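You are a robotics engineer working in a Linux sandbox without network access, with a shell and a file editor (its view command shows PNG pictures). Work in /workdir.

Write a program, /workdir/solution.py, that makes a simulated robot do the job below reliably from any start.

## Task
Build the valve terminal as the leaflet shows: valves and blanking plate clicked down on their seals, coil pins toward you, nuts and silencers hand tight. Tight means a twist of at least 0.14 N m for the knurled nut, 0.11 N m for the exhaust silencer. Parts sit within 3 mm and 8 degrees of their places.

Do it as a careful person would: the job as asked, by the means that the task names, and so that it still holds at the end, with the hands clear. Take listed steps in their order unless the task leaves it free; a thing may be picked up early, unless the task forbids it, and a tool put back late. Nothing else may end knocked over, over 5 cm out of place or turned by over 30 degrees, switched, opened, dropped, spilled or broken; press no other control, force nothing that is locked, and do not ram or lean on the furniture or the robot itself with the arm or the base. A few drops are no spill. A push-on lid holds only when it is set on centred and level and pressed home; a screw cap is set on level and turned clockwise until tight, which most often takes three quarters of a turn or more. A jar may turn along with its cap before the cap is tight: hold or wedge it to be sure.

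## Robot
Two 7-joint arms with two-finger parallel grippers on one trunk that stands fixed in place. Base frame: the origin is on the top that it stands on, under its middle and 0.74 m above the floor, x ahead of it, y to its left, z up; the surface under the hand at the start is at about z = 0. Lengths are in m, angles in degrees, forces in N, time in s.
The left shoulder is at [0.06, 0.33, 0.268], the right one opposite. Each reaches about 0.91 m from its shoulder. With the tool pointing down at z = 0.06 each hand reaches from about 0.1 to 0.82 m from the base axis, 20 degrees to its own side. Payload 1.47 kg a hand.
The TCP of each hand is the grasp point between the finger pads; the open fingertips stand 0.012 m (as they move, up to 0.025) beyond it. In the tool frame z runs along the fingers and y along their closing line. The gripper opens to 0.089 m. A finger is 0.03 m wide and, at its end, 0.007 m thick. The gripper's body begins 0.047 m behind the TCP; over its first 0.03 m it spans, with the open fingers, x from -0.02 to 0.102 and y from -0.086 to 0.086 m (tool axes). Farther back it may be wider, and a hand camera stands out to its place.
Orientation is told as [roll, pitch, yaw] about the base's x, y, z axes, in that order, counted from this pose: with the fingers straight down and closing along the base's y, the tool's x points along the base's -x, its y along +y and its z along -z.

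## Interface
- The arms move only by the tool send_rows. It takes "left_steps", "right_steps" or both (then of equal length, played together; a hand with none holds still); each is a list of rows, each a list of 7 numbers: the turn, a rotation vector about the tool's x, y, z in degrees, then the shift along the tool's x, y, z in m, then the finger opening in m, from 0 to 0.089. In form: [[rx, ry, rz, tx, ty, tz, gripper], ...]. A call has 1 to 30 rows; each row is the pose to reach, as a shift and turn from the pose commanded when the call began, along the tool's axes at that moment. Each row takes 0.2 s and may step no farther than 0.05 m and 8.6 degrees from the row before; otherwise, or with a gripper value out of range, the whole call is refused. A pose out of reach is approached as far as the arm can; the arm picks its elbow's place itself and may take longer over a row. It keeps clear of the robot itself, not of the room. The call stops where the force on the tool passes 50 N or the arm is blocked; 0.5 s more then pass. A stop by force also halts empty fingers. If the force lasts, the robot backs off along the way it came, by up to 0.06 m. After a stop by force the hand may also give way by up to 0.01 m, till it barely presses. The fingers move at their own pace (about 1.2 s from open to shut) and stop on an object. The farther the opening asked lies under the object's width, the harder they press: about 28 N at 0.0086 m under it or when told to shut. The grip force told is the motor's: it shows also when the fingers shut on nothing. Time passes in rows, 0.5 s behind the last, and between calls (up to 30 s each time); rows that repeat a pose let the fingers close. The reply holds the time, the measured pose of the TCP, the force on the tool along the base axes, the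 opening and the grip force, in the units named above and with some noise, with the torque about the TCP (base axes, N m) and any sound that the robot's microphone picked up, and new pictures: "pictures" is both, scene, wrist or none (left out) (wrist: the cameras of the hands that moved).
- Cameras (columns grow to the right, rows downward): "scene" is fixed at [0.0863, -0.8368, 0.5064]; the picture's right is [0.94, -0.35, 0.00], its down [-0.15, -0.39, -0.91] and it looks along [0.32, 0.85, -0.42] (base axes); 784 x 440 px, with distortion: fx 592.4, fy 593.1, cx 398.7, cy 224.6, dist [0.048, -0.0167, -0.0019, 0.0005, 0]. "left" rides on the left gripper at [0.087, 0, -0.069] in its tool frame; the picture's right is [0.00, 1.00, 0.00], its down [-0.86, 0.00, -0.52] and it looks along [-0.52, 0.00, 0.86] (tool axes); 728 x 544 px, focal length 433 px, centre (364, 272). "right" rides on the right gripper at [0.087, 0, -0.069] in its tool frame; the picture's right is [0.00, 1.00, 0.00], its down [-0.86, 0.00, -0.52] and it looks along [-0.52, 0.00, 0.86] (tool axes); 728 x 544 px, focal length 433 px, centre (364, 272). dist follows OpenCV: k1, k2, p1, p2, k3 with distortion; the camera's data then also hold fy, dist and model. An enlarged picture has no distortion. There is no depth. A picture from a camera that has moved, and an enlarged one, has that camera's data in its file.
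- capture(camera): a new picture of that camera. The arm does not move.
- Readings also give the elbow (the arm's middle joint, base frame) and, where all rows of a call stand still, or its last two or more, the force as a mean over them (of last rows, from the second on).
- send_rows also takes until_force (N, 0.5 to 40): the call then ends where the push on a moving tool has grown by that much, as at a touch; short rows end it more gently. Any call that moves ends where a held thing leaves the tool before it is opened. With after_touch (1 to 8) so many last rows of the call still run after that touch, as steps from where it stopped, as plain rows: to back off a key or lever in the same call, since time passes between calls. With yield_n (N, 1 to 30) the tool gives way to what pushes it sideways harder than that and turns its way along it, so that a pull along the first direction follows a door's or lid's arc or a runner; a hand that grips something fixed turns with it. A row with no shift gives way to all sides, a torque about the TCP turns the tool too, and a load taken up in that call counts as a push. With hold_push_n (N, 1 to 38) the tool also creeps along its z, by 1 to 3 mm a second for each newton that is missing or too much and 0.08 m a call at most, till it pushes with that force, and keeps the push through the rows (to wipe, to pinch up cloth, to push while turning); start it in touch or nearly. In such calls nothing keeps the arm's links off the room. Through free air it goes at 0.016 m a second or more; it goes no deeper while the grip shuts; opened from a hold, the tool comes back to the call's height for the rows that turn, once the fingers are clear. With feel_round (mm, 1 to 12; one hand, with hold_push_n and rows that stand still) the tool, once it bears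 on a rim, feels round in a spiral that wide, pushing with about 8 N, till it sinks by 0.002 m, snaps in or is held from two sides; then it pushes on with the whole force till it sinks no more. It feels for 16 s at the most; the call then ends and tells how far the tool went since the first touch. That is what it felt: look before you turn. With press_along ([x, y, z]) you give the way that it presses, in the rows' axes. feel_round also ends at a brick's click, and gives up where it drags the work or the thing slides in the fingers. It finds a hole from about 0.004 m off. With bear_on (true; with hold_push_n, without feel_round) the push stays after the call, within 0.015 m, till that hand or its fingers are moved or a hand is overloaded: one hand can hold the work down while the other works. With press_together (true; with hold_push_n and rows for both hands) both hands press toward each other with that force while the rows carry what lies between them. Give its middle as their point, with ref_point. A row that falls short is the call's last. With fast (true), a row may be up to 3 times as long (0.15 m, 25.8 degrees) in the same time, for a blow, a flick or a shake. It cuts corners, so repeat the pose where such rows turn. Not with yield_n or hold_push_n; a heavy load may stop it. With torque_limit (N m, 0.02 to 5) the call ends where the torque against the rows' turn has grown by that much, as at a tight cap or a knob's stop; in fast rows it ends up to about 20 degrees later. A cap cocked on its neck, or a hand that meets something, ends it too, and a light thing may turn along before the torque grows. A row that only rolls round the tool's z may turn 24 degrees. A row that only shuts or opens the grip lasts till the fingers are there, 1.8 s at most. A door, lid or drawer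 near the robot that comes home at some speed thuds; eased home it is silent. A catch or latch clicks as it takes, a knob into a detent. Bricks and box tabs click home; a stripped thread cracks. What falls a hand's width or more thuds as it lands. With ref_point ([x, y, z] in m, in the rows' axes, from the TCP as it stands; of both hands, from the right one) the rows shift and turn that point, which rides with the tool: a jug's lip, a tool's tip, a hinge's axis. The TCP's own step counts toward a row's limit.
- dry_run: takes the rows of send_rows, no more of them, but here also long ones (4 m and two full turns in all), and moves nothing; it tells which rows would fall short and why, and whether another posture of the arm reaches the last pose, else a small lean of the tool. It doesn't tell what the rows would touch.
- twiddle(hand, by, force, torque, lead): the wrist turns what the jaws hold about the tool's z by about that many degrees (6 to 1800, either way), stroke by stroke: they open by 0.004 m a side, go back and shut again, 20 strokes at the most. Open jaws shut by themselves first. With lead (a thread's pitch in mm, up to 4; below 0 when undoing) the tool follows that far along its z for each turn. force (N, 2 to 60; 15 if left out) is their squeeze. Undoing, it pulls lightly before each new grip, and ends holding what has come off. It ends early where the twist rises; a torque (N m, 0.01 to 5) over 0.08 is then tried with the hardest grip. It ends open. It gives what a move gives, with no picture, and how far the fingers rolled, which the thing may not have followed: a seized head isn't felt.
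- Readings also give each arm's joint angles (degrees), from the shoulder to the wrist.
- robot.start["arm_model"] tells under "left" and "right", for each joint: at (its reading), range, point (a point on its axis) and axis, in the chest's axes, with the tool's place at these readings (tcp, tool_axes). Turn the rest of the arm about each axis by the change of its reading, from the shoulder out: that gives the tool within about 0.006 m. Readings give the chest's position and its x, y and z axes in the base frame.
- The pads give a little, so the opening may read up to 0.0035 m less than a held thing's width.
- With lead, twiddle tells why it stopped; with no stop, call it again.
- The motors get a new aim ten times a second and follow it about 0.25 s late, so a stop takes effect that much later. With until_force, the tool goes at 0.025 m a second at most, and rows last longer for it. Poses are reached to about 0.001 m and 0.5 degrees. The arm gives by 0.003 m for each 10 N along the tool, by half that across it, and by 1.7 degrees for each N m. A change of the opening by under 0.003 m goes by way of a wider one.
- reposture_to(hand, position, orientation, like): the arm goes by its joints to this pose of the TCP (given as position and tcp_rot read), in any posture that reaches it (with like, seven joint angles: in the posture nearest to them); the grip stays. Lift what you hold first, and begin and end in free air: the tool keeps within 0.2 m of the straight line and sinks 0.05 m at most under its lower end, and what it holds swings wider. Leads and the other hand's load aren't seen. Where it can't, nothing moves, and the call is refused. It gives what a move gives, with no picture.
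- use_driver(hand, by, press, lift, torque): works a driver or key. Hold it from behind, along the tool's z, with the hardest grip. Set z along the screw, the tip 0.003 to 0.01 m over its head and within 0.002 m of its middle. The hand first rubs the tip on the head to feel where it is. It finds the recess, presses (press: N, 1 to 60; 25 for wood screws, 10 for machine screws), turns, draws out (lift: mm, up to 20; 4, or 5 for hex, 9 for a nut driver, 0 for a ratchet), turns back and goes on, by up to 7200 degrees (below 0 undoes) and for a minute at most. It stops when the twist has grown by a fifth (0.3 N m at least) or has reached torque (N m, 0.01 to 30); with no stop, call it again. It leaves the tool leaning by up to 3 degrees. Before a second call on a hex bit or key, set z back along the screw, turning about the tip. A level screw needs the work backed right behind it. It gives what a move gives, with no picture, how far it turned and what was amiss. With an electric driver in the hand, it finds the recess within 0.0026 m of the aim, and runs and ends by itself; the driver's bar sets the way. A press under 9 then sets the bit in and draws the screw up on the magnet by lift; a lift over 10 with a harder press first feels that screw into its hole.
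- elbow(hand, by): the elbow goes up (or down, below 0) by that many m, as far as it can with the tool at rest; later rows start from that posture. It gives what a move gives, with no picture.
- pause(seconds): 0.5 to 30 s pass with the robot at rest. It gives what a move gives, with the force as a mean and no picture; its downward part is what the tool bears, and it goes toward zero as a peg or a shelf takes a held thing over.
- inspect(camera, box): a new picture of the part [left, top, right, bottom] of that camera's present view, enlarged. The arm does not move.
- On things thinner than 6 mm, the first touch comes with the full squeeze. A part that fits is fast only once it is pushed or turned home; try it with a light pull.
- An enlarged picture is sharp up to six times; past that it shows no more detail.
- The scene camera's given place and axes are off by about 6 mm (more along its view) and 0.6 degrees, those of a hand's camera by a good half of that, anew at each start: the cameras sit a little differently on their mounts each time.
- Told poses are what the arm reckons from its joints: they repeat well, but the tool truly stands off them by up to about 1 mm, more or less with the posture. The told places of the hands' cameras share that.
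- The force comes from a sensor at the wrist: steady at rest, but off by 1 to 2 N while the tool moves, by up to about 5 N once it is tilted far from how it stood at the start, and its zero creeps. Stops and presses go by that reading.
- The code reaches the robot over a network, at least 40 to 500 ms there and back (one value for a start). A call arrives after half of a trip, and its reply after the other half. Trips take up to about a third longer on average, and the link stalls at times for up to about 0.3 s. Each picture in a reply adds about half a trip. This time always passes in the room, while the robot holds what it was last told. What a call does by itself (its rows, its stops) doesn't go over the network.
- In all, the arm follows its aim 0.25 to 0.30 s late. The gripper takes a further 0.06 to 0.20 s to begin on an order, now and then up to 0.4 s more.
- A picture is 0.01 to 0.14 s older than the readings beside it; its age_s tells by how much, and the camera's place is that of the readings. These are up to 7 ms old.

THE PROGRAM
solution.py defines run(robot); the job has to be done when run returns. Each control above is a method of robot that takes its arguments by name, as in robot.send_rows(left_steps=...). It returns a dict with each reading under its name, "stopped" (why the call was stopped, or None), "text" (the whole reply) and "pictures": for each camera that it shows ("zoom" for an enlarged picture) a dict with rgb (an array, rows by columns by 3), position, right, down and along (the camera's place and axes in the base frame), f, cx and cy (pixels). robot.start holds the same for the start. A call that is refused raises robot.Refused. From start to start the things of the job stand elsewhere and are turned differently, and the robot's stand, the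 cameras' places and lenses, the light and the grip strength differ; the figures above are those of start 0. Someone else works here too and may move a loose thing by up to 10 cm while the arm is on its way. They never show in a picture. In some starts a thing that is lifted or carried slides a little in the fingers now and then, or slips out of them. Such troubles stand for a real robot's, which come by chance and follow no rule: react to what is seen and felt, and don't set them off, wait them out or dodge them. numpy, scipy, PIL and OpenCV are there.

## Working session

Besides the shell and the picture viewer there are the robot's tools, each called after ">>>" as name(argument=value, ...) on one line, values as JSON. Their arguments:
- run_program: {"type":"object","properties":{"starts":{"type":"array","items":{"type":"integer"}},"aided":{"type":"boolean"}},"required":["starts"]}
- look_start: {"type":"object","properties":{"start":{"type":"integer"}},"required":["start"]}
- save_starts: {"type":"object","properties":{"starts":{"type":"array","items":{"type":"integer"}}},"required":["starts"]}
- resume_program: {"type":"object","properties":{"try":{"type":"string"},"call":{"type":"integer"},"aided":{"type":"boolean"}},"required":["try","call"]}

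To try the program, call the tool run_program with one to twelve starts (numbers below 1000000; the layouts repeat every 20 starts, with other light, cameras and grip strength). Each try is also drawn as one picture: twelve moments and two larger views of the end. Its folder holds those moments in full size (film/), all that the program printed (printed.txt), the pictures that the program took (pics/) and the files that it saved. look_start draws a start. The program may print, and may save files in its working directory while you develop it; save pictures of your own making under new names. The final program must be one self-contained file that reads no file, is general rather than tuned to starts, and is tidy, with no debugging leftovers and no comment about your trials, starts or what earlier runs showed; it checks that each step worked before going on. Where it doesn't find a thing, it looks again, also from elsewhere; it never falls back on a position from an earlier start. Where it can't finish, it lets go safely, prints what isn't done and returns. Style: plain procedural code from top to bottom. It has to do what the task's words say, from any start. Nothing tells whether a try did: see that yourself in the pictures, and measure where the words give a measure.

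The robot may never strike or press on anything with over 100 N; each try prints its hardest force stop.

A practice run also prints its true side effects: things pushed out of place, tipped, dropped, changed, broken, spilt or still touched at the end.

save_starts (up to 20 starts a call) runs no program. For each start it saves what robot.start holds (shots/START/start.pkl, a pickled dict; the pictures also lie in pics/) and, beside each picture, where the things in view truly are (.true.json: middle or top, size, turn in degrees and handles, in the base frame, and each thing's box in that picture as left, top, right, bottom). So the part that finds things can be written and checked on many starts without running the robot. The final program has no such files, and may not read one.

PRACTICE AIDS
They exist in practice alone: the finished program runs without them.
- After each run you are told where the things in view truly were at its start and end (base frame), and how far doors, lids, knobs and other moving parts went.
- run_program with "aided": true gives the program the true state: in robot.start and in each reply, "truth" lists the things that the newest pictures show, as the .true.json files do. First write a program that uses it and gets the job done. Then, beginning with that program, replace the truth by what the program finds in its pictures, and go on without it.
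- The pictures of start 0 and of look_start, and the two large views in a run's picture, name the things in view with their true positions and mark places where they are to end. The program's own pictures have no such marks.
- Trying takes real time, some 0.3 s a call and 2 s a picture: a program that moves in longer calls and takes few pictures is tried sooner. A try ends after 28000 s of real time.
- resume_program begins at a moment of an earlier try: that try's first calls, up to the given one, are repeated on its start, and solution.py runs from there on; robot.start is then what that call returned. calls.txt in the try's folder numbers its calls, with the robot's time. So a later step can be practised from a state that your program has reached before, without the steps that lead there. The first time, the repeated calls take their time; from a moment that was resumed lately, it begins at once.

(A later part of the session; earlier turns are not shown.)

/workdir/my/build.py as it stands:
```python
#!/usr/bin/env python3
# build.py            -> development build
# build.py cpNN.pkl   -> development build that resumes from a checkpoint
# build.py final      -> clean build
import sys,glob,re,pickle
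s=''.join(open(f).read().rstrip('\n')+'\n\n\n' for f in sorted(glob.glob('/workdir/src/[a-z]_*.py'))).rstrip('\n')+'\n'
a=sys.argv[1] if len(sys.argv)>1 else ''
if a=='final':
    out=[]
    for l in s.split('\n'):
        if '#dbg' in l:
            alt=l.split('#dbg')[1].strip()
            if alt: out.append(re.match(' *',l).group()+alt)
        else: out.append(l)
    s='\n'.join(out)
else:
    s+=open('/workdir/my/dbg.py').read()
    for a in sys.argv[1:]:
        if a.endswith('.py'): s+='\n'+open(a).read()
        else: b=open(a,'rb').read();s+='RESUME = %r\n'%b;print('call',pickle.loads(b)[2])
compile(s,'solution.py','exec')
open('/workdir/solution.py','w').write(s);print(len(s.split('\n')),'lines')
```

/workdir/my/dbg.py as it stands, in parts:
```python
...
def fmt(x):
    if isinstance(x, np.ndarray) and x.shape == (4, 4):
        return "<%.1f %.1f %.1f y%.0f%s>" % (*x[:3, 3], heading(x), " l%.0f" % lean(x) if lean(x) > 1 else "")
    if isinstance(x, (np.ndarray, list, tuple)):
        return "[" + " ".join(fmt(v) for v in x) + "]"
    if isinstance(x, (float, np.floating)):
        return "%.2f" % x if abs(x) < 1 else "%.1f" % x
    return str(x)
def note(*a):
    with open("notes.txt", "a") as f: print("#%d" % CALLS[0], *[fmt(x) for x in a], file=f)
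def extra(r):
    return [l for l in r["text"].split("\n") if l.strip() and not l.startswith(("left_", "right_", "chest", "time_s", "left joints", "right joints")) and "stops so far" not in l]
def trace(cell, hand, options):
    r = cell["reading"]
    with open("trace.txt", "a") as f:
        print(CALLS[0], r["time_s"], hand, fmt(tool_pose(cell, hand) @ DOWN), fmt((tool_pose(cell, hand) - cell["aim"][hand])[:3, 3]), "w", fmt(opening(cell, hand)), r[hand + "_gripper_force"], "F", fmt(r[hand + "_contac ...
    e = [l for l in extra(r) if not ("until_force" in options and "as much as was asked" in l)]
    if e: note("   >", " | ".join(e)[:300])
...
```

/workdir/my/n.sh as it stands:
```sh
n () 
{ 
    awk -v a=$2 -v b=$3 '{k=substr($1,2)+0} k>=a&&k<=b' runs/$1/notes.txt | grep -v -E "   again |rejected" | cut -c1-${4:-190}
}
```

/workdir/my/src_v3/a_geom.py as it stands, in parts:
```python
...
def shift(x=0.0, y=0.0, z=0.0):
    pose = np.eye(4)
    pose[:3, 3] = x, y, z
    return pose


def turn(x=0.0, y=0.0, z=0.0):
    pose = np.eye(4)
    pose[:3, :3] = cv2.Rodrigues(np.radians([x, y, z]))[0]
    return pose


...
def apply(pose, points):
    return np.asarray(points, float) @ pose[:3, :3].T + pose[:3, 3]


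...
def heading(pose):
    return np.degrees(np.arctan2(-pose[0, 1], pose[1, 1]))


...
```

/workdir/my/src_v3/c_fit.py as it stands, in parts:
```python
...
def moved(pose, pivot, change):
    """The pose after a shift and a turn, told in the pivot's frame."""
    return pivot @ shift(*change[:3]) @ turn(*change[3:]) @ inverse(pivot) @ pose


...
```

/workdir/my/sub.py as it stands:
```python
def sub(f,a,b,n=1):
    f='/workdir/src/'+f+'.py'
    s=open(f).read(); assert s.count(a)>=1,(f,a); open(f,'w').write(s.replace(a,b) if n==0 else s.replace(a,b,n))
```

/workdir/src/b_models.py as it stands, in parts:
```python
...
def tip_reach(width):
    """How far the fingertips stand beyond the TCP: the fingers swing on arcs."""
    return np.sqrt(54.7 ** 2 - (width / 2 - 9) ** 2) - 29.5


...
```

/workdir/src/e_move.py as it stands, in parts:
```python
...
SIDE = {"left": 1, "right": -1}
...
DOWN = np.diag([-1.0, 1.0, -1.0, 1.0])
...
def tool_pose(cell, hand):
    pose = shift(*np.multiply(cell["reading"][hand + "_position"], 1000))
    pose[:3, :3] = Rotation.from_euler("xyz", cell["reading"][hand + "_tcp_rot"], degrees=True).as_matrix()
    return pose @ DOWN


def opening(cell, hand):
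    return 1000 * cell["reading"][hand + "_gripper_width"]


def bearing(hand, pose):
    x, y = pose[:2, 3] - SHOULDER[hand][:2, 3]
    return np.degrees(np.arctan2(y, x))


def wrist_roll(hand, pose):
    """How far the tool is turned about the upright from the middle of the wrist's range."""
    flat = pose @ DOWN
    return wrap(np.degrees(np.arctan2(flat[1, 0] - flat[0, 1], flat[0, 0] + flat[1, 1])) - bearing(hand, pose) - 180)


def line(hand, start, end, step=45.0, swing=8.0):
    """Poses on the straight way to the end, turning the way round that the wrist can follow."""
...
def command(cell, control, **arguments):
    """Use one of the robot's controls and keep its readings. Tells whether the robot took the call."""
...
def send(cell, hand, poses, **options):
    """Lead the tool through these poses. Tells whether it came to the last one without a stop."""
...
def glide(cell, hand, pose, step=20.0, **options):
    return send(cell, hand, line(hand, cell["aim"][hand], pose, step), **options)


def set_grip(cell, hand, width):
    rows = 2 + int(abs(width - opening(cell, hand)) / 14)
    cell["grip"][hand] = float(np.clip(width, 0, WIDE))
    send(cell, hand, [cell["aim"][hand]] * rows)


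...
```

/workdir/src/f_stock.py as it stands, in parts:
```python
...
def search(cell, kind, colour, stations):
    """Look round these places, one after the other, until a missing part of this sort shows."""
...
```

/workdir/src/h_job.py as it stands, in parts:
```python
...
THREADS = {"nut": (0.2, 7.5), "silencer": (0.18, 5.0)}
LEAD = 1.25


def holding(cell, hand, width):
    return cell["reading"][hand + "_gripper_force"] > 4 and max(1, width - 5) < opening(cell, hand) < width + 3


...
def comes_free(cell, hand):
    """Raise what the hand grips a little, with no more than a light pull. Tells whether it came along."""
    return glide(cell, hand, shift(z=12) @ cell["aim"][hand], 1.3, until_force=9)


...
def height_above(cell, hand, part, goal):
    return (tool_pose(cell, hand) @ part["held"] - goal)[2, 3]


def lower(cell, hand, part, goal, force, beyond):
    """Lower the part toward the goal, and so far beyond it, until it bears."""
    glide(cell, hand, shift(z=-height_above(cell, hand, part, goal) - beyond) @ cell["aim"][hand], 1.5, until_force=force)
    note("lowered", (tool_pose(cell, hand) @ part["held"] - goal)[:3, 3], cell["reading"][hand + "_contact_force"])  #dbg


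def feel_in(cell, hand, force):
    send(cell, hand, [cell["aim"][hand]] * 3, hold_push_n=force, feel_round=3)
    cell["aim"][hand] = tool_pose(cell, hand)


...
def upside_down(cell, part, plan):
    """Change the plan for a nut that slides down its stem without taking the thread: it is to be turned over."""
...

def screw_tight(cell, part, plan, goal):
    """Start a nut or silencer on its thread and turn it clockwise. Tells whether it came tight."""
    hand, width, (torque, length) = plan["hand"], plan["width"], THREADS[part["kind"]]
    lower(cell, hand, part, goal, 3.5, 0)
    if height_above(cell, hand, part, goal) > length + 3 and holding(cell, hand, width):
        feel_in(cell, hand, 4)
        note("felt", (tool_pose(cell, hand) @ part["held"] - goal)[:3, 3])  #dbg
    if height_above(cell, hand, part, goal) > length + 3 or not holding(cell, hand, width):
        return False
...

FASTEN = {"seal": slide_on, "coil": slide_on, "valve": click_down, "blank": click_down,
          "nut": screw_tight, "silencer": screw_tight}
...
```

View /workdir/my/t.png

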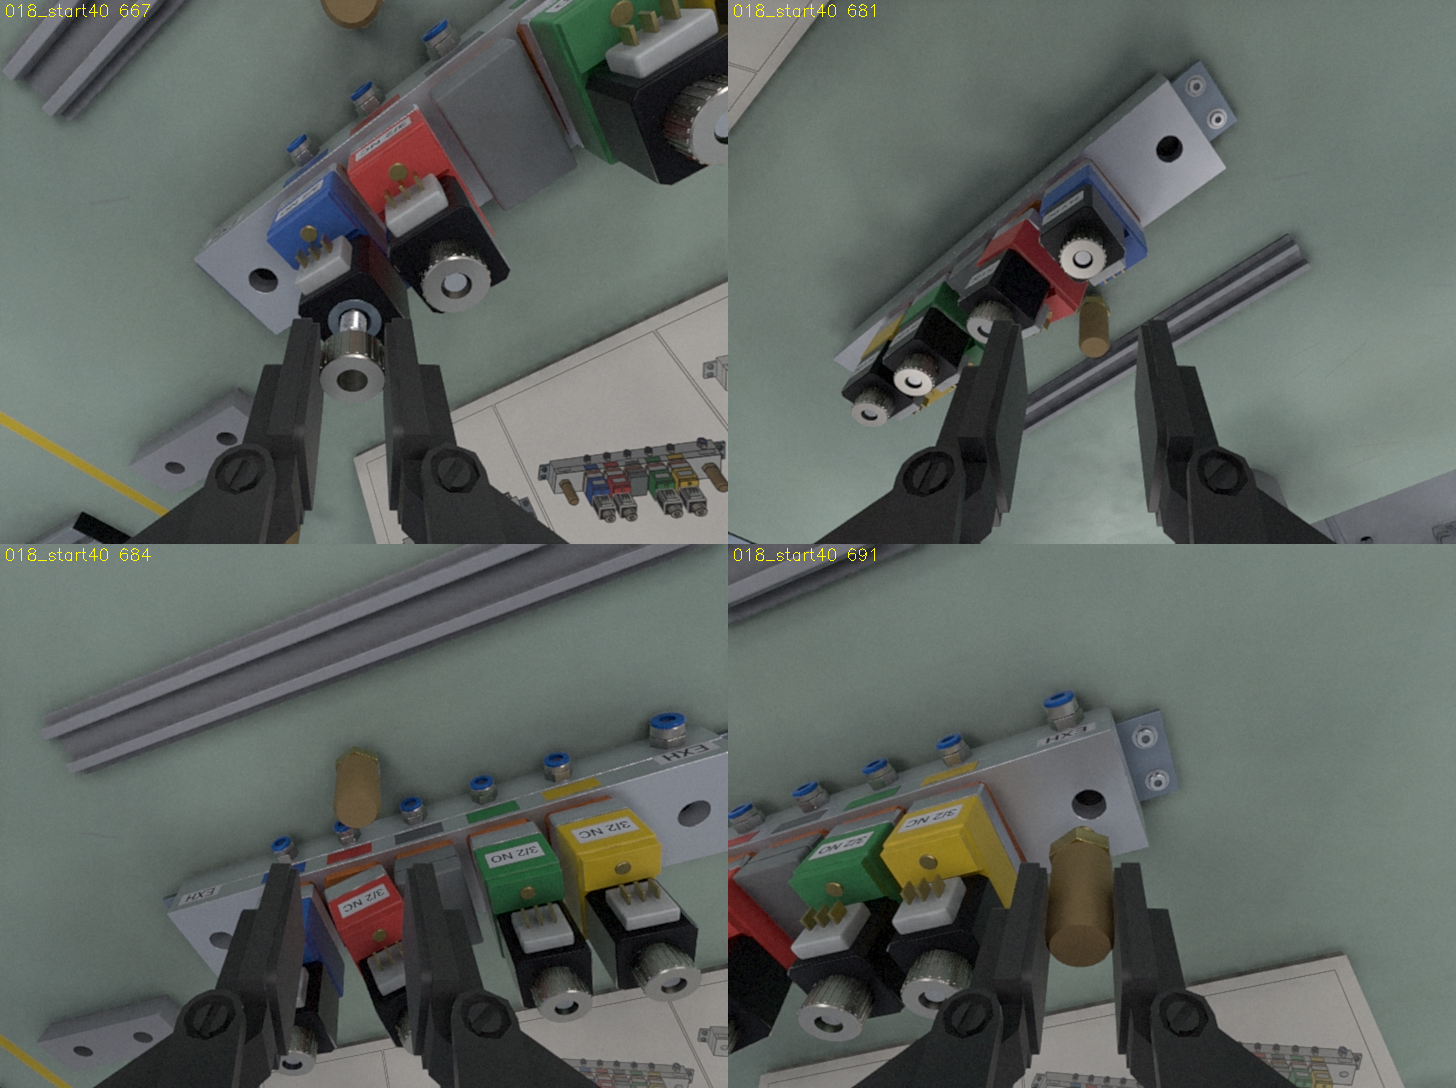

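```bash
cd /workdir && python3 - <<'E'
import glob,re
for d in sorted(glob.glob('runs/01[358]_*')):
    try: N=open(d+'/notes.txt').read().split('\n');T={int(l.split()[0]):l for l in open(d+'/trace.txt')}
    except: continue
    out=[]
    for l in N:
        if '=====' in l and ('nut' in l or 'sil' in l): out.append('|'+l.split()[2]+':')
        if ' twiddle ' in l:
            n=int(l.split()[0][1:]);t=T.get(n+1,'');p=T.get(n-1,'')
            m=re.search(r' w ([\d.]+)',t)
            out.append('%.0f(%.0fs)'%(float(m.group(1)),float(t.split()[1])-float(p.split()[1])) if m and p else '?')
    print(d[5:],' '.join(out))
E
. my/n.sh; n 015_start41 506 560 200 | grep -v " held "| head -40
```

```text
013_start20 
013_start21 |14: 29(46s) 29(46s) 32(41s) |15: 28(46s) 28(44s) 31(41s) |16: 28(45s) 28(44s) 32(40s) |17:
013_start22 
013_start25 
013_start26 |14: 28(45s) 28(45s) 31(40s) |15: 28(45s) 28(45s) 31(41s) |16: 29(46s) 29(45s) 32(41s) |17: 29(46s) 28(45s) 31(48s) |18: 29(45s) 32(17s) |19: 29(46s) 32(18s)
013_start29 
013_start31 |14: 28(45s) 28(45s) 32(41s) |15: 29(46s) 29(45s) 32(42s) |16: 29(46s) 28(45s) 32(41s) |17: 29(44s) 29(44s) 32(41s) |18: 29(46s) 32(16s) |19: 29(46s) 32(17s)
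013_start35 |14: 29(45s) 29(44s) 31(41s) |15: 28(45s) 28(44s) 31(40s) |16: 28(44s) 28(44s) 31(40s) |17: 28(45s) 28(45s) 32(40s) |18: 29(45s) 32(17s) |19: 29(45s) 32(16s)
015_start32 |14: 28(45s) 28(45s) 32(40s) |15: 28(45s) 28(46s) 32(40s) |16: 29(45s) 29(45s) 32(40s) |17: 29(45s) 28(45s) 32(40s) |18: 29(45s) 32(16s) |19: 29(44s) 32(24s)
015_start33 |14: 29(44s) 28(44s) 32(41s) |15: 28(45s) 28(44s) 32(42s) |16: 28(45s) 28(45s) 32(40s) |17: 29(45s) 29(44s) 32(42s) |18: 29(44s) 32(29s) |19: 29(45s) 32(17s)
015_start37 |14: 29(45s) 29(44s) 31(47s) |15: 29(44s) 29(44s) 32(47s) |16: 28(44s) 28(44s) 31(47s) |17: 29(44s) 29(44s) 31(39s) |18: 29(44s) 32(16s) |19: 29(44s) 32(16s)
015_start40 |14: 28(44s) 28(45s) 31(40s) |15: 29(44s) 29(45s) 31(39s) |16: 28(44s) 28(45s) 31(47s) |17: 0(4s) 0(23s) 0(3s) 0(3s) 0(3s) 0(23s) 26(4s) 0(3s) 0(3s) 0(3s) 0(3s) 0(3s) 0(3s) 26(4s) 0(3s) 0(3s) 0(3s) 0(3s) 0(3s) 0(3s) 26(4s)
015_start41 |14: 28(44s) 28(45s) 31(40s) |15: 28(44s) 28(43s) 31(40s) |16: 28(44s) 28(44s) 32(39s) |17: 29(44s) 29(44s) 32(39s) |18: 0(4s) 0(3s) 0(3s) 0(3s) 0(3s) 0(3s) 27(4s) 29(44s) 32(16s) |19: 29(43s) 32(28s)
015_start42 |14: 29(44s) 29(44s) 32(42s) |15: 29(44s) 29(44s) 31(40s) |16: 29(44s) 28(45s) 31(40s) |17: 28(45s) 28(44s) 32(40s) |18: 29(44s) 32(17s) |19: 29(45s) 32(24s)
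015_start45 |14: 28(45s) 28(45s) 32(40s) |15: 29(45s) 28(45s) 31(41s) |16: 28(45s) 28(45s) 31(40s) |17: 28(45s) 29(45s) 31(41s) |18: 29(45s) 32(17s) |19: 29(45s) 32(28s)
015_start49 |14: 28(45s) 28(45s) 31(48s) |15: 28(45s) 28(44s) 31(47s) |16: 28(44s) 28(45s) 31(38s) |17: 29(45s) 29(45s) 32(48s) |18: 29(45s) 32(16s) |19: 29(45s) 32(17s)
018_start40 |17: 73(56s) 29(45s) 32(38s) |18: 29(44s) 32(16s) |19: 29(44s) 32(16s)
#508 marks 0.67 [-0.42 -0.29 -0.03]
#508 sits 0.69 1.0 [0.35 0.07 0.14] [-0.14 1.7 -0.00] 
#508 ===== 18 silencer brown t 1299.5 real 1832
#509 plan right direct 0.59 w 19.6 <467.2 -2.5 0.0 y-0> <467.2 -2.5 59.2 y-40> <339.0 192.3 78.5 y-13> <339.0 192.3 19.3 y27> 0
#511 close look True True [-0.76 0.28 0.00] 0.00 
#518 marks 0.78 [-0.42 -0.17 0.32]
#518 off [-0.56 0.30 32.6] [-0.02 0.00 -0.08]
#520 marks 0.67 [-0.65 0.33 -0.18]
#520 off [-6.9 2.0 20.4] [1.0 4.7 -0.06]
#522 off [0.29 -0.14 17.1] [0.03 -0.18 0.28]
#523 lowered [0.79 -0.82 13.4] [0.10 0.30 0.90]
#524    > the right tool went since the first touch: [0.0002, -0.0028, 0.0]
#524 felt [1.0 -3.0 13.4]
#527 marks 0.82 [-0.37 -0.10 0.40]
#527 off [10.5 -2.7 26.3] [-1.8 -6.1 0.72]
#529 marks 0.79 [0.13 0.18 0.02]
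#529 off [-0.09 0.05 17.3] [-0.03 -0.04 0.20]
#530 lowered [0.46 -0.02 7.9] [-0.10 0.10 1.0]
#532 first 8.0 [0.10 0.90 1.7]
#535 twiddle [fingers rolled: 0.0 strokes: 0 stopped: the jaws are shut, and hold nothing] the jaws are shut, and hold nothing <340.5 191.9 81.2 y-78>
#537 twiddle [fingers rolled: 0.0 strokes: 0 stopped: the jaws are shut, and hold nothing] the jaws are shut, and hold nothing <341.5 191.7 78.6 y-78>
#539 twiddle [fingers rolled: 0.0 strokes: 0 stopped: the jaws are shut, and hold nothing] the jaws are shut, and hold nothing <341.5 191.7 79.4 y-78>
#541 twiddle [fingers rolled: 0.0 strokes: 0 stopped: the jaws are shut, and hold nothing] the jaws are shut, and hold nothing <340.7 191.9 79.1 y-78>
#543 twiddle [fingers rolled: 0.0 strokes: 0 stopped: the jaws are shut, and hold nothing] the jaws are shut, and hold nothing <340.8 191.8 79.1 y-78>
#545 twiddle [fingers rolled: 0.0 strokes: 0 stopped: the jaws are shut, and hold nothing] the jaws are shut, and hold nothing <341.3 192.1 78.9 y-78>
#547 twiddle [fingers rolled: 0.0 strokes: 0 stopped: the jaws are shut, and hold nothing] the jaws are shut, and hold nothing <340.6 191.8 79.0 y-78>
#556 found silencer brown 0.52 <350.8 296.5 10.6 y-110 l91> True
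```

```bash
cd /workdir && head -2 runs/018_start40/calls.txt; grep -n twiddle runs/018_start40/calls.txt | tail -8; cat > my/x1.py <<'E'
def tr(cell, hand="right"):
    r = cell["robot"].capture(camera="scene"); T = r["truth"]; T = T["things"] if isinstance(T, dict) else T
    print([(t["name"][-4:], [round(x * 1000) for x in t["centre"]], t.get("yaw"), t.get("tilt")) for t in T if t["name"] in ("knurled nut",) and t["centre"][1] < -0.03])
def st(cell, tag, hand="right"):
    r = cell["reading"]; print(tag, r["time_s"], fmt(tool_pose(cell, hand) @ DOWN), "w", fmt(opening(cell, hand)), r[hand + "_gripper_force"], "F", fmt(r[hand + "_contact_force"]), "M", r[hand + "_moment"], "J7", r[hand + "_joint angles"][6], extra(r))
def begin(robot):
    global T0; T0 = time.time()
    cell = {"robot": robot, "reading": robot.pause(seconds=0.5)}
    cell["aim"] = {h: tool_pose(cell, h) for h in SIDE}; cell["grip"] = {h: opening(cell, h) for h in SIDE}
    return cell
E
cat > my/x2.py <<'E'
def run(robot):
    cell = begin(robot); st(cell, "start"); tr(cell)
    for by in (60, 100, 140, 180):
        a = tool_pose(cell, "right")
        command(cell, "twiddle", hand="right", by=by, lead=1.25, torque=0.2); st(cell, "tw %d" % by); tr(cell)
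        cell["aim"]["right"] = tool_pose(cell, "right"); cell["grip"]["right"] = 25
        send(cell, "right", [cell["aim"]["right"]] * 3 + line("right", cell["aim"]["right"], a, 10, 18) + [a], fast=True); st(cell, "back")
    command(cell, "twiddle", hand="right", by=720, lead=1.25, torque=0.2); st(cell, "tw 720"); tr(cell)
E
python3 my/build.py my/x1.py my/x2.py
```

```text
1 1.4 s send_rows
2 2.9 s send_rows
477:477 1144.7 s twiddle
673:673 1584.5 s twiddle
675:675 1629.2 s twiddle
677:677 1668.8 s twiddle
701:701 1749.7 s twiddle
703:703 1767.8 s twiddle
725:725 1845.5 s twiddle
727:727 1863.3 s twiddle
1777 lines
```

>>> resume_program(try="018_start40", call=672, aided=true)

```text
start 40: the program ran to its end; ended at 1634 s after 16 calls; force stops 0; side effects: none; picture: runs/019_start40/film.png
truly, at the start (base frame, m): seal plate middle [0.22, 0.094, 0.012], turned -90.0 degrees; solenoid coil middle [0.407, -0.164, 0.014], turned -32.0 degrees; seal plate middle [0.22, 0.032, 0.012], turned -90.0 degrees; solenoid coil middle [0.283, -0.281, 0.014], turned 153.0 degrees; seal plate middle [0.22, -0.03, 0.012], turned -90.0 degrees; seal plate middle [0.22, -0.092, 0.012], turned -90.0 degrees; solenoid coil middle [0.099, -0.237, 0.014], turned 2.0 degrees; seal plate middle [0.22, -0.154, 0.012], turned -90.0 degrees; solenoid coil middle [0.356, -0.233, 0.014], turned 1.0 degrees; switching valve middle [0.408, 0.185, 0.033], turned 59.0 degrees; knurled nut middle [0.137, -0.051, 0.006], turned -52.0 degrees; switching valve middle [0.21, 0.366, 0.033], turned -127.0 degrees; knurled nut middle [0.129, -0.163, 0.006], turned -179.0 degrees; blanking plate middle [0.323, 0.176, 0.009], turned 35.0 degrees; switching valve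 middle [0.489, 0.241, 0.033], turned -108.0 degrees; knurled nut middle [0.456, 0.106, 0.006], turned 89.0 degrees
truly, at the end (base frame, m): seal plate middle [0.34, -0.102, 0.032], turned -91.0 degrees; solenoid coil middle [0.346, 0.042, 0.078], turned -92.0 degrees; solenoid coil middle [0.346, -0.066, 0.078], turned -91.0 degrees; solenoid coil middle [0.347, -0.102, 0.078], turned -96.0 degrees; solenoid coil middle [0.346, 0.006, 0.078], turned -92.0 degrees; switching valve middle [0.34, 0.042, 0.068], turned -92.0 degrees; knurled nut middle [0.349, 0.006, 0.097], turned -13.0 degrees; switching valve middle [0.34, 0.006, 0.068], turned -92.0 degrees; knurled nut middle [0.34, 0.22, 0.006], turned -69.0 degrees; blanking plate middle [0.34, -0.03, 0.044], turned -90.0 degrees; switching valve middle [0.34, -0.066, 0.068], turned -92.0 degrees; knurled nut middle [0.349, 0.042, 0.097], turned 68.0 degrees; switching valve middle [0.34, -0.102, 0.068], turned -92.0 degrees; knurled nut middle [0.349, -0.066, 0.097], turned -163.0 degrees; exhaust silencer middle [0.275, -0.048, 0.026], turned 49.0 degrees; seal rest middle [0.22, -0.03, 0.005], turned -90.0 degrees
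start 1532.8 <347.3 -103.5 116.7 y-101> w 25.7 0.7 F [0.30 0.00 8.6] M [-0.05, -0.23, -0.05] J7 -62.7 []
[(' nut', [349, -66, 97], -163.0, 0)]
tw 60 1541.0 <347.5 -104.1 117.7 y-162> w 13.6 0.1 F [-0.40 -0.20 1.3] M [0.05, -0.08, -0.01] J7 5.4 ['fingers rolled: 60.0', 'strokes: 1']
[(' nut', [349, -66, 97], -163.0, 0)]
back 1543.8 <347.6 -102.8 117.5 y-101> w 24.8 0.0 F [0.40 0.60 3.4] M [0.0, -0.13, -0.02] J7 -51.1 []
tw 100 1553.6 <348.9 -102.5 118.0 y159> w 13.6 0.3 F [0.10 0.10 2.6] M [0.03, -0.12, -0.01] J7 50.0 ['fingers rolled: 100.0', 'strokes: 2']
[(' nut', [349, -66, 97], -163.0, 0)]
back 1556.8 <347.5 -103.0 116.9 y-101> w 24.5 0.0 F [-0.80 -0.20 0.80] M [0.02, -0.12, -0.02] J7 -46.5 []
tw 140 1565.4 <348.5 -102.6 117.4 y119> w 13.6 0.0 F [-0.90 0.00 1.1] M [0.0, -0.13, -0.01] J7 90.7 ['fingers rolled: 140.0', 'strokes: 2']
[(' nut', [349, -66, 97], -163.0, 0)]
back 1568.7 <347.5 -103.0 117.0 y-101> w 24.5 0.0 F [-0.70 -0.20 1.3] M [0.02, -0.08, 0.0] J7 -44.9 []
tw 180 1580.0 <348.9 -101.3 117.2 y79> w 13.3 0.1 F [-0.70 -0.40 1.2] M [0.02, -0.1, -0.01] J7 131.7 ['fingers rolled: 180.0', 'strokes: 2']
[(' nut', [349, -66, 97], -163.0, 0)]
back 1584.2 <347.6 -102.9 117.0 y-101> w 25.1 0.4 F [-0.70 -0.20 0.80] M [0.03, -0.08, 0.0] J7 -43.8 []
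tw 720 1633.4 <350.1 -103.2 117.8 y79> w 13.3 0.0 F [-0.90 0.00 1.4] M [0.0, -0.12, -0.01] J7 128.8 ['fingers rolled: 720.0', 'strokes: 5']
[(' nut', [349, -66, 97], -163.0, 0)]
```

```bash
cd /workdir && awk '($1>=435 && $1<=446)' runs/015_start40/trace.txt | cut -c1-160; cat > my/x2.py <<'E'
def tr(cell):
    r = cell["robot"].capture(camera="right"); T = r["truth"]; T = T["things"] if isinstance(T, dict) else T
    print([(t["name"][-4:], [round(x * 1000) for x in t["centre"]], t.get("yaw"), t.get("tilt")) for t in T if t["name"] in ("knurled nut",) and t["centre"][2] > 0.05])
def run(robot):
    cell = begin(robot); st(cell, "start"); tr(cell); h = "right"
    c = tool_pose(cell, h)[:2, 3]
    for w, z, dy in ((24, 119, 0), (29, 119, 0), (32, 119, 0), (29, 119, 1.5), (32, 119, 1.5)):
        P = [shift(c[0], c[1] + dy, z) @ turn(z=a) @ DOWN for a in range(-90, -271, -10)]
        cell["grip"][h] = w
        send(cell, h, line(h, cell["aim"][h], P[0], 10, 18) + [P[0]] * 2, fast=True); out = []
        for p in P:
            send(cell, h, [p]); F = cell["reading"][h + "_contact_force"]; out.append("%.0f" % np.hypot(F[0] + .5, F[1]))
            if np.hypot(F[0], F[1]) > 4: break
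        print(w, z, dy, fmt(tool_pose(cell, h) @ DOWN), " ".join(out)); set_grip(cell, h, 23)
    tr(cell)
E
python3 my/build.py my/x1.py my/x2.py
```

```text
435 824.7 right <349.4 6.6 126.6 y-26> [-0.75 0.25 10.0] w 18.9 25.1 F [0.70 0.00 0.70] J [47, 3, 3, 131, -1, 46, -104] {'until_force': 3.5} ["stopped in row 7 
436 831.3 right <350.2 6.9 125.2 y94> [0.00 -0.26 -1.4] w 18.3 24.0 F [-0.40 -0.70 3.3] J [50, 4, -1, 131, 0, 46, 136] {'hold_push_n': 3, 'torque_limit': 0.2} [
437 832.5 right <350.3 6.9 125.1 y70> [0.13 -0.03 -1.5] w 18.3 24.7 F [0.30 -0.30 1.2] J [51, 4, -1, 131, 0, 46, 159] {'hold_push_n': 3, 'torque_limit': 0.2} []
438 834.2 right <350.2 7.1 124.1 y70> [0.03 0.17 -1.00] w 25.7 0.0 F [0.10 -0.10 1.0] J [51, 4, -1, 131, 0, 46, 159] {} []
439 837.4 right <349.6 7.3 125.8 y-91> [-0.03 0.19 -0.67] w 25.7 0.0 F [0.20 0.00 0.20] J [41, 4, 8, 131, 0, 46, -40] {'fast': True} []
441 881.7 right <349.7 7.2 124.5 y-90> [0.07 0.09 0.53] w 28.8 0.0 F [0.10 -0.40 0.50] J [29, 4, 21, 131, -2, 45, -39] {'fast': True} []
443 926.3 right <349.6 7.2 121.6 y-90> [-0.03 0.09 0.13] w 28.8 0.2 F [0.10 0.10 0.50] J [25, 4, 24, 131, -3, 45, -38] {'fast': True} []
445 965.1 right <350.3 6.6 120.0 y-157> [-0.10 0.00 0.00] w 31.3 0.0 F [-0.10 0.00 0.60] J [27, 5, 22, 131, -2, 45, 28] {} []
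446 966.3 right <350.2 7.3 140.3 y-157> [-0.27 0.60 0.30] w 31.3 0.1 F [-0.20 -0.10 0.20] J [27, 2, 23, 130, -1, 48, 28] {} []
1784 lines
```

>>> resume_program(try="015_start40", call=439, aided=true)

```text
start 40: the program ran to its end; ended at 940 s after 108 calls; force stops 0; side effects: none; picture: runs/020_start40/film.png
truly, at the start (base frame, m): seal plate middle [0.22, 0.094, 0.012], turned -90.0 degrees; solenoid coil middle [0.407, -0.164, 0.014], turned -32.0 degrees; seal plate middle [0.22, 0.032, 0.012], turned -90.0 degrees; solenoid coil middle [0.283, -0.281, 0.014], turned 153.0 degrees; seal plate middle [0.22, -0.03, 0.012], turned -90.0 degrees; seal plate middle [0.22, -0.092, 0.012], turned -90.0 degrees; solenoid coil middle [0.099, -0.237, 0.014], turned 2.0 degrees; seal plate middle [0.22, -0.154, 0.012], turned -90.0 degrees; solenoid coil middle [0.356, -0.233, 0.014], turned 1.0 degrees; switching valve middle [0.408, 0.185, 0.033], turned 59.0 degrees; knurled nut middle [0.137, -0.051, 0.006], turned -52.0 degrees; switching valve middle [0.21, 0.366, 0.033], turned -127.0 degrees; knurled nut middle [0.129, -0.163, 0.006], turned -179.0 degrees; blanking plate middle [0.323, 0.176, 0.009], turned 35.0 degrees; switching valve middle [0.489, 0.241, 0.033], turned -108.0 degrees; knurled nut middle [0.456, 0.106, 0.006], turned 89.0 degrees
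truly, at the end (base frame, m): solenoid coil middle [0.355, 0.046, 0.08], turned -104.0 degrees; seal plate middle [0.339, 0.042, 0.032], turned -89.0 degrees; solenoid coil middle [0.347, -0.066, 0.078], turned -89.0 degrees; solenoid coil middle [0.347, -0.102, 0.078], turned -91.0 degrees; solenoid coil middle [0.346, 0.006, 0.079], turned -91.0 degrees; switching valve middle [0.347, 0.047, 0.071], turned -104.0 degrees; knurled nut middle [0.35, 0.006, 0.104], turned 100.0 degrees; switching valve middle [0.34, 0.006, 0.068], turned -90.0 degrees; knurled nut middle [0.129, -0.163, 0.006], turned -179.0 degrees; blanking plate middle [0.34, -0.03, 0.044], turned -90.0 degrees; switching valve middle [0.34, -0.066, 0.068], turned -90.0 degrees; knurled nut middle [0.361, 0.045, 0.098], turned 56.0 degrees; switching valve middle [0.34, -0.102, 0.068], turned -90.0 degrees; knurled nut middle [0.17, -0.178, 0.006], turned -179.0 degrees; exhaust silencer middle [0.275, -0.048, 0.026], turned 49.0 degrees; seal rest middle [0.22, -0.03, 0.005], turned -90.0 degrees
start 838.5 <349.7 7.5 125.8 y-91> w 25.7 0.0 F [0.10 -0.30 0.30] M [0.05, 0.03, 0.01] J7 -39.7 []
[(' nut', [350, 6, 104], 100.0, 1), (' nut', [349, 41, 97], 68.0, 0)]
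24 119 0 <350.0 7.4 119.3 y90> 1 1 0 1 1 1 1 1 1 1 1 1 1 1 1 1 1 1 0
29 119 0 <350.4 7.5 119.2 y90> 1 1 1 1 0 1 1 2 3 2 1 0 1 1 1 1 1 1 1
32 119 0 <350.2 6.7 118.8 y90> 1 1 1 1 1 1 1 1 1 1 1 1 0 1 1 1 1 0 1
29 119 1.5 <349.9 7.9 118.8 y90> 1 1 1 1 1 0 1 1 0 1 0 1 1 0 0 1 1 1 1
32 119 1.5 <349.7 8.1 118.9 y90> 0 1 0 0 0 1 0 0 1 0 1 1 1 0 1 1 1 1 1
[(' nut', [350, 6, 104], 100.0, 1), (' nut', [361, 45, 98], 56.0, 11)]
```

```bash
cd /workdir && grep heard runs/020_start40/trace.txt | cut -c1-200; cat > my/x2.py <<'E'
def tr(cell):
    r = cell["robot"].capture(camera="right"); T = r["truth"]; T = T["things"] if isinstance(T, dict) else T
    print("     ", [(t["name"][-4:], [round(x * 1000) for x in t["centre"]], t.get("yaw"), t.get("tilt")) for t in T if t["name"] in ("knurled nut", "switching valve", "solenoid coil") and t["centre"][2] > 0.05 and -0.01 < t["centre"][1] < (0.06 if "nut" in t["name"] else 0.02)])
def st(cell, tag, hand="right"):
    r = cell["reading"]; print(tag, r["time_s"], fmt(tool_pose(cell, hand) @ DOWN), "w", fmt(opening(cell, hand)), r[hand + "_gripper_force"], "F", fmt(r[hand + "_contact_force"]), "Mz", r[hand + "_moment"][2], str(r["stopped"])[:40], [l for l in extra(r) if "heard" in l])
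def run(robot):
    cell = begin(robot); st(cell, "start"); tr(cell); h = "right"
    c = tool_pose(cell, h)[:2, 3]; z = 122.5
    P = lambda a: shift(*c, z - 1.25 * a / 360) @ turn(z=-90 - a) @ DOWN
    for k in range(16):
        cell["grip"][h] = 23.5
        send(cell, h, [cell["aim"][h]] + line(h, cell["aim"][h], P(0), 10, 22), fast=True)
        cell["grip"][h] = 15
        send(cell, h, [P(0)])
        ok = send(cell, h, [P(a) for a in range(20, 181, 20)], torque_limit=0.06, fast=True); st(cell, "stroke %d" % k)
        if k in (0, 1) or not ok: tr(cell)
        if not ok: break
    cell["grip"][h] = 23.5
    send(cell, h, [cell["aim"][h]] + line(h, cell["aim"][h], P(0), 10, 22), fast=True); st(cell, "open")
    set_grip(cell, h, 0); st(cell, "hard")
    for a in range(8, 100, 8):
        send(cell, h, [P(a - 4), P(a)]); st(cell, "a %d" % a); tr(cell)
E
python3 my/build.py my/x1.py my/x2.py
```

```text
0 871.5 right <349.6 7.7 120.0 y150> [-0.10 0.20 1.0] w 28.5 0.1 F [-0.80 -1.0 1.0] J [40, 4, 9, 132, -1, 44, 80] {} ['heard: pop']
1791 lines
```

>>> resume_program(try="015_start40", call=439, aided=true)

```text
start 40: the program ran to its end; ended at 932 s after 64 calls; force stops 0; side effects: vt nut0 is still touched; picture: runs/021_start40/film.png
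truly, at the start (base frame, m): seal plate middle [0.22, 0.094, 0.012], turned -90.0 degrees; solenoid coil middle [0.407, -0.164, 0.014], turned -32.0 degrees; seal plate middle [0.22, 0.032, 0.012], turned -90.0 degrees; solenoid coil middle [0.283, -0.281, 0.014], turned 153.0 degrees; seal plate middle [0.22, -0.03, 0.012], turned -90.0 degrees; seal plate middle [0.22, -0.092, 0.012], turned -90.0 degrees; solenoid coil middle [0.099, -0.237, 0.014], turned 2.0 degrees; seal plate middle [0.22, -0.154, 0.012], turned -90.0 degrees; solenoid coil middle [0.356, -0.233, 0.014], turned 1.0 degrees; switching valve middle [0.408, 0.185, 0.033], turned 59.0 degrees; knurled nut middle [0.137, -0.051, 0.006], turned -52.0 degrees; switching valve middle [0.21, 0.366, 0.033], turned -127.0 degrees; knurled nut middle [0.129, -0.163, 0.006], turned -179.0 degrees; blanking plate middle [0.323, 0.176, 0.009], turned 35.0 degrees; switching valve middle [0.489, 0.241, 0.033], turned -108.0 degrees; knurled nut middle [0.456, 0.106, 0.006], turned 89.0 degrees
truly, at the end (base frame, m): seal plate middle [0.34, -0.102, 0.032], turned -90.0 degrees; solenoid coil middle [0.346, 0.042, 0.078], turned -92.0 degrees; seal plate middle [0.34, 0.042, 0.032], turned -89.0 degrees; solenoid coil middle [0.347, -0.066, 0.078], turned -89.0 degrees; seal plate middle [0.34, 0.006, 0.032], turned -90.0 degrees; seal plate middle [0.34, -0.03, 0.032], turned -90.0 degrees; solenoid coil middle [0.347, -0.102, 0.078], turned -91.0 degrees; seal plate middle [0.34, -0.066, 0.032], turned -90.0 degrees; solenoid coil middle [0.346, 0.007, 0.078], turned -93.0 degrees; switching valve middle [0.34, 0.042, 0.068], turned -92.0 degrees; knurled nut middle [0.349, 0.006, 0.097], turned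 -16.0 degrees; switching valve middle [0.34, 0.006, 0.068], turned -92.0 degrees; knurled nut middle [0.129, -0.163, 0.006], turned -179.0 degrees; blanking plate middle [0.34, -0.03, 0.044], turned -90.0 degrees; switching valve middle [0.34, -0.066, 0.068], turned -90.0 degrees; knurled nut middle [0.349, 0.041, 0.097], turned 68.0 degrees
9, 41, 97], 68.0, 0)]
a 16 918.8 <350.1 7.4 122.2 y-106> w 18.9 27.6 F [0.50 0.10 1.0] Mz 0.06 None []
      [('coil', [346, 6, 78], -91.0, 0), (' nut', [349, 6, 97], -5.0, 0), ('alve', [340, 6, 68], -90.0, 0), (' nut', [349, 41, 97], 68.0, 0)]
a 24 920.0 <350.2 7.4 122.2 y-114> w 18.0 27.6 F [0.20 -0.20 0.70] Mz 0.12 None []
      [('coil', [346, 6, 78], -91.0, 0), (' nut', [349, 6, 97], -6.0, 0), ('alve', [340, 6, 68], -90.0, 0), (' nut', [349, 41, 97], 68.0, 0)]
a 32 921.2 <350.2 7.4 122.1 y-121> w 18.3 27.8 F [0.20 0.20 0.60] Mz 0.2 None []
      [('coil', [346, 6, 78], -92.0, 0), (' nut', [349, 6, 97], -11.0, 0), ('alve', [340, 6, 68], -92.0, 0), (' nut', [349, 41, 97], 68.0, 0)]
a 40 922.3 <350.4 7.4 122.1 y-129> w 18.3 27.9 F [0.10 -0.30 0.90] Mz 0.19 None []
      [('coil', [346, 6, 78], -93.0, 0), (' nut', [349, 6, 97], -15.0, 0), ('alve', [340, 6, 68], -92.0, 0), (' nut', [349, 41, 97], 68.0, 0)]
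a 48 923.5 <350.2 7.1 122.1 y-138> w 18.9 27.5 F [0.40 -0.30 0.80] Mz 0.17 None []
      [('coil', [346, 6, 78], -93.0, 0), (' nut', [349, 6, 97], -15.0, 0), ('alve', [340, 6, 68], -92.0, 0), (' nut', [349, 41, 97], 68.0, 0)]
a 56 924.7 <350.4 7.0 122.2 y-146> w 18.9 27.8 F [0.10 -0.50 0.50] Mz 0.08 None []
      [('coil', [346, 6, 78], -93.0, 0), (' nut', [349, 6, 97], -15.0, 0), ('alve', [340, 6, 68], -92.0, 0), (' nut', [349, 41, 97], 68.0, 0)]
a 64 925.9 <350.2 6.9 122.2 y-154> w 18.3 27.9 F [2.2 -0.60 0.50] Mz 0.01 None []
      [('coil', [346, 6, 78], -93.0, 0), (' nut', [349, 6, 97], -15.0, 0), ('alve', [340, 6, 68], -92.0, 0), (' nut', [349, 41, 97], 68.0, 0)]
a 72 927.8 <349.8 6.9 122.0 y-162> w 18.3 28.4 F [0.50 -0.10 0.70] Mz 0.11 None []
      [('coil', [346, 6, 78], -93.0, 0), (' nut', [349, 6, 97], -15.0, 0), ('alve', [340, 6, 68], -92.0, 0), (' nut', [349, 41, 97], 68.0, 0)]
a 80 929.0 <350.2 7.0 122.2 y-169> w 18.9 27.6 F [0.70 -0.70 0.20] Mz 0.2 None []
      [('coil', [346, 7, 78], -93.0, 1), (' nut', [349, 6, 97], -16.0, 1), ('alve', [340, 6, 68], -92.0, 1), (' nut', [349, 41, 97], 68.0, 0)]
a 88 930.2 <350.1 6.8 122.4 y-178> w 18.9 27.9 F [0.10 -0.40 0.50] Mz 0.11 None []
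      [('coil', [346, 7, 78], -93.0, 0), (' nut', [349, 6, 97], -16.0, 0), ('alve', [340, 6, 68], -92.0, 0), (' nut', [349, 41, 97], 68.0, 0)]
a 96 931.3 <350.2 6.9 122.8 y174> w 18.9 27.4 F [-0.30 -0.90 0.40] Mz 0.06 None []
      [('coil', [346, 7, 78], -93.0, 1), (' nut', [349, 6, 97], -16.0, 1), ('alve', [340, 6, 68], -92.0, 1), (' nut', [349, 41, 97], 68.0, 0)]
```

```bash
cd /workdir; head -24 runs/021_start40/printed.txt | cut -c1-170
```

```text
start 838.5 <349.7 7.5 125.8 y-91> w 25.7 0.0 F [0.10 -0.30 0.30] Mz 0.01 None []
      [('coil', [346, 6, 79], -91.0, 1), (' nut', [350, 6, 104], 100.0, 1), ('alve', [340, 6, 68], -90.0, 1), (' nut', [349, 41, 97], 68.0, 0)]
stroke 0 843.8 <349.9 6.6 122.0 y90> w 18.9 13.8 F [0.60 -0.50 0.80] Mz 0.01 None []
      [('coil', [346, 6, 79], -91.0, 0), (' nut', [349, 6, 104], -81.0, 0), ('alve', [340, 6, 68], -90.0, 0), (' nut', [349, 41, 97], 68.0, 0)]
stroke 1 850.4 <349.5 7.2 122.4 y90> w 18.9 13.3 F [-0.20 -0.60 0.70] Mz 0.0 None []
      [('coil', [346, 7, 79], -91.0, 1), (' nut', [349, 7, 103], 98.0, 1), ('alve', [340, 6, 68], -90.0, 1), (' nut', [349, 41, 97], 68.0, 0)]
stroke 2 857.1 <350.0 7.1 122.2 y90> w 18.9 13.6 F [-0.30 -0.30 0.70] Mz 0.0 None []
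stroke 3 863.5 <349.9 7.4 122.1 y90> w 18.3 12.9 F [-0.10 -0.40 0.40] Mz -0.01 None []
stroke 4 870.0 <350.0 6.5 122.1 y90> w 18.3 10.7 F [0.30 -0.20 0.30] Mz 0.0 None []
stroke 5 876.7 <350.1 6.5 122.4 y90> w 18.3 10.7 F [0.10 -0.40 0.30] Mz -0.02 None []
stroke 6 883.5 <349.8 6.6 122.0 y90> w 18.0 10.4 F [-0.10 -0.60 0.50] Mz -0.03 None []
stroke 7 891.1 <349.6 6.7 122.3 y90> w 18.0 11.1 F [0.10 -0.50 0.60] Mz -0.02 None []
stroke 8 899.4 <350.0 6.8 121.9 y90> w 18.0 11.3 F [-0.20 -0.80 0.30] Mz 0.01 None []
stroke 9 906.5 <349.5 6.5 122.4 y90> w 18.0 11.1 F [-0.30 -0.30 0.70] Mz -0.01 None []
stroke 10 912.8 <349.9 6.9 122.2 y180> w 18.0 13.0 F [-0.80 -0.30 0.60] Mz -0.1 stopped in row 7 (right hand): the torqu []
      [('coil', [346, 6, 78], -91.0, 1), (' nut', [349, 6, 97], -1.0, 1), ('alve', [340, 6, 68], -90.0, 1), (' nut', [349, 41, 97], 68.0, 0)]
open 914.9 <349.9 7.3 122.3 y-90> w 23.6 0.1 F [0.10 -0.40 0.70] Mz 0.0 None []
hard 916.6 <349.8 7.3 122.2 y-90> w 18.9 27.9 F [0.20 -0.20 0.70] Mz 0.02 None []
a 8 917.6 <350.0 7.4 122.2 y-98> w 18.9 28.2 F [0.40 0.20 0.70] Mz 0.09 None []
      [('coil', [346, 6, 78], -91.0, 0), (' nut', [349, 6, 97], -5.0, 0), ('alve', [340, 6, 68], -90.0, 0), (' nut', [349, 41, 97], 68.0, 0)]
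a 16 918.8 <350.1 7.4 122.2 y-106> w 18.9 27.6 F [0.50 0.10 1.0] Mz 0.06 None []
      [('coil', [346, 6, 78], -91.0, 0), (' nut', [349, 6, 97], -5.0, 0), ('alve', [340, 6, 68], -90.0, 0), (' nut', [349, 41, 97], 68.0, 0)]
a 24 920.0 <350.2 7.4 122.2 y-114> w 18.0 27.6 F [0.20 -0.20 0.70] Mz 0.12 None []
      [('coil', [346, 6, 78], -91.0, 0), (' nut', [349, 6, 97], -6.0, 0), ('alve', [340, 6, 68], -90.0, 0), (' nut', [349, 41, 97], 68.0, 0)]
```

```bash
cd /workdir && python3 - <<'E'
exec(open('/workdir/my/sub.py').read())
s=open('src/h_job.py').read()
a=s.index('def screw_tight');b=s.index('FASTEN =')
s=s[:a]+'''def start_thread(cell, part, plan, goal):
    """Set a nut or silencer on its thread and turn it under a light push. Tells whether the thread took."""
    hand, width, (_, length) = plan["hand"], plan["width"], THREADS[part["kind"]]
    lower(cell, hand, part, goal, 3.5, 0)
    if height_above(cell, hand, part, goal) > length + 2.5 and holding(cell, hand, width):
        feel_in(cell, hand, 4)
        note("felt", (tool_pose(cell, hand) @ part["held"] - goal)[:3, 3])  #dbg
    if height_above(cell, hand, part, goal) > length + 3 or not holding(cell, hand, width):
        return False
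    axis = cell["aim"][hand] @ shift(*part["held"][:2, 3])
    sweep_left = 150 + SIDE[hand] * cell["reading"][hand + "_joint angles"][6]
    send(cell, hand, [moved(cell["aim"][hand], axis, [0, 0, 0, 0, 0, angle]) for angle in np.arange(8, sweep_left, 8)][:27],
         hold_push_n=3, torque_limit=SNUG)
    cell["aim"][hand][2, 3] = tool_pose(cell, hand)[2, 3]
    height = height_above(cell, hand, part, goal)
    note("first", height, cell["reading"][hand + "_contact_force"])  #dbg
    if part["kind"] == "nut" and height < 3 and comes_free(cell, hand):
        upside_down(cell, part, plan)
        return False
    return height < length + 1.5 and holding(cell, hand, width)


def turn_back(cell, hand, pose, width):
    """Let go and turn to this pose, with the fingers barely open so that they pass the neighbours."""
    cell["grip"][hand] = width + 5
    send(cell, hand, [cell["aim"][hand]] + line(hand, cell["aim"][hand], pose, 10, 20), fast=True)


def screw_tight(cell, part, plan, goal):
    """Run a nut or silencer down in half turns, then tighten it. Tells whether it came tight."""
    hand, width, (torque, _) = plan["hand"], plan["width"], THREADS[part["kind"]]
    if not start_thread(cell, part, plan, goal):
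        return False
    height = goal[2, 3] + {"nut": 4, "silencer": 33}[part["kind"]] + tip_reach(width)
    axis = shift(*apply(cell["aim"][hand], (part["held"][0, 3], 0, 0))[:2], height)
    stroke = [axis @ turn(z=bearing(hand, axis) + 270 - angle) @ DOWN @ shift(z=LEAD * angle / 360)
              for angle in range(0, 181, 20)]
    # The fingers open wide after the tightening, so it has to end with them across the row of valves.
    across = min((axis @ turn(z=heading(cell["manifold"]) + angle) @ DOWN for angle in (-40, 140)),
                 key=lambda pose: abs(wrist_roll(hand, pose) - 40))
    torques = [share * torque for share in (1, 1, 1, 0.87, 0.87, 0.77)]
    for _ in range(24):
        turn_back(cell, hand, stroke[0], width)
        set_grip(cell, hand, width - 4)
        if not (torques and holding(cell, hand, width)):
            break
        if not send(cell, hand, stroke, fast=True, torque_limit=SNUG):
            turn_back(cell, hand, across, width)
            command(cell, "twiddle", hand=hand, by=30, torque=torques.pop(0))
            cell["aim"][hand], cell["grip"][hand] = tool_pose(cell, hand), opening(cell, hand)
            note("twiddle", _, extra(cell["reading"]), opening(cell, hand), across @ DOWN, tool_pose(cell, hand) @ DOWN)  #dbg
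            if "rose to the torque" in cell["reading"]["text"]:
                return True
    return False


'''+s[b:]
s=s.replace('LEAD = 1.25\n','LEAD, SNUG = 1.25, 0.07\n')
open('src/h_job.py','w').write(s)
E
cat > my/x2.py <<'E'
def tr(cell):
    r = cell["robot"].capture(camera="right"); T = r["truth"]; T = T["things"] if isinstance(T, dict) else T
    print("     ", [(t["name"][-4:], [round(x * 1000) for x in t["centre"]], t.get("yaw"), t.get("tilt")) for t in T if t["name"] in ("knurled nut", "switching valve") and t["centre"][2] > 0.05 and -0.01 < t["centre"][1] < (0.06 if "nut" in t["name"] else 0.02)])
def run(robot):
    global start_thread
    cell = begin(robot); h = "right"; cell["manifold"] = np.eye(4)
    start_thread = lambda *a: True
    cell["aim"][h] = shift(*OFF) @ cell["aim"][h]; a = cell["aim"][h]; cell["aim"][h] = tool_pose(cell, h); glide(cell, h, a)
    print(screw_tight(cell, {"kind": "nut", "held": np.eye(4)}, {"hand": h, "width": 18.6}, shift(z=91.3)))
    tr(cell); print(open("notes.txt").read()[-1500:])
OFF = (0, 0)
E
python3 my/build.py my/x1.py my/x2.py
```

```text
1802 lines
```

>>> resume_program(try="015_start40", call=439, aided=true)

```text
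start 40: the program ran to its end; ended at 935 s after 38 calls; force stops 0; side effects: none; picture: runs/022_start40/film.png
truly, at the start (base frame, m): seal plate middle [0.22, 0.094, 0.012], turned -90.0 degrees; solenoid coil middle [0.407, -0.164, 0.014], turned -32.0 degrees; seal plate middle [0.22, 0.032, 0.012], turned -90.0 degrees; solenoid coil middle [0.283, -0.281, 0.014], turned 153.0 degrees; seal plate middle [0.22, -0.03, 0.012], turned -90.0 degrees; seal plate middle [0.22, -0.092, 0.012], turned -90.0 degrees; solenoid coil middle [0.099, -0.237, 0.014], turned 2.0 degrees; seal plate middle [0.22, -0.154, 0.012], turned -90.0 degrees; solenoid coil middle [0.356, -0.233, 0.014], turned 1.0 degrees; switching valve middle [0.408, 0.185, 0.033], turned 59.0 degrees; knurled nut middle [0.137, -0.051, 0.006], turned -52.0 degrees; switching valve middle [0.21, 0.366, 0.033], turned -127.0 degrees; knurled nut middle [0.129, -0.163, 0.006], turned -179.0 degrees; blanking plate middle [0.323, 0.176, 0.009], turned 35.0 degrees; switching valve middle [0.489, 0.241, 0.033], turned -108.0 degrees; knurled nut middle [0.456, 0.106, 0.006], turned 89.0 degrees
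truly, at the end (base frame, m): solenoid coil middle [0.346, 0.042, 0.078], turned -92.0 degrees; seal plate middle [0.34, 0.042, 0.032], turned -89.0 degrees; solenoid coil middle [0.347, -0.066, 0.078], turned -89.0 degrees; solenoid coil middle [0.347, -0.102, 0.078], turned -91.0 degrees; solenoid coil middle [0.346, 0.006, 0.078], turned -92.0 degrees; switching valve middle [0.34, 0.042, 0.068], turned -92.0 degrees; knurled nut middle [0.349, 0.006, 0.097], turned -14.0 degrees; switching valve middle [0.34, 0.006, 0.068], turned -92.0 degrees; knurled nut middle [0.129, -0.163, 0.006], turned -179.0 degrees; blanking plate middle [0.34, -0.03, 0.044], turned -90.0 degrees; switching valve middle [0.34, -0.066, 0.068], turned -90.0 degrees; knurled nut middle [0.349, 0.042, 0.097], turned 68.0 degrees; switching valve middle [0.34, -0.102, 0.068], turned -90.0 degrees; knurled nut middle [0.17, -0.178, 0.006], turned -179.0 degrees; exhaust silencer middle [0.275, -0.048, 0.026], turned 49.0 degrees; seal rest middle [0.22, -0.03, 0.005], turned -90.0 degrees
True
      [(' nut', [349, 6, 97], -14.0, 0), ('alve', [340, 6, 68], -92.0, 0), (' nut', [349, 42, 97], 68.0, 0)]
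#0    > stopped in row 8 (right hand): the torque grew by the amount asked; the commanded pose is now the measured one
#0 twiddle 10 [fingers rolled: 10.0 strokes: 2 stopped: the twist at the wrist rose to the torque asked for] 28.5 <349.7 7.5 120.5 y-40> <349.4 7.0 120.1 y-52>
```

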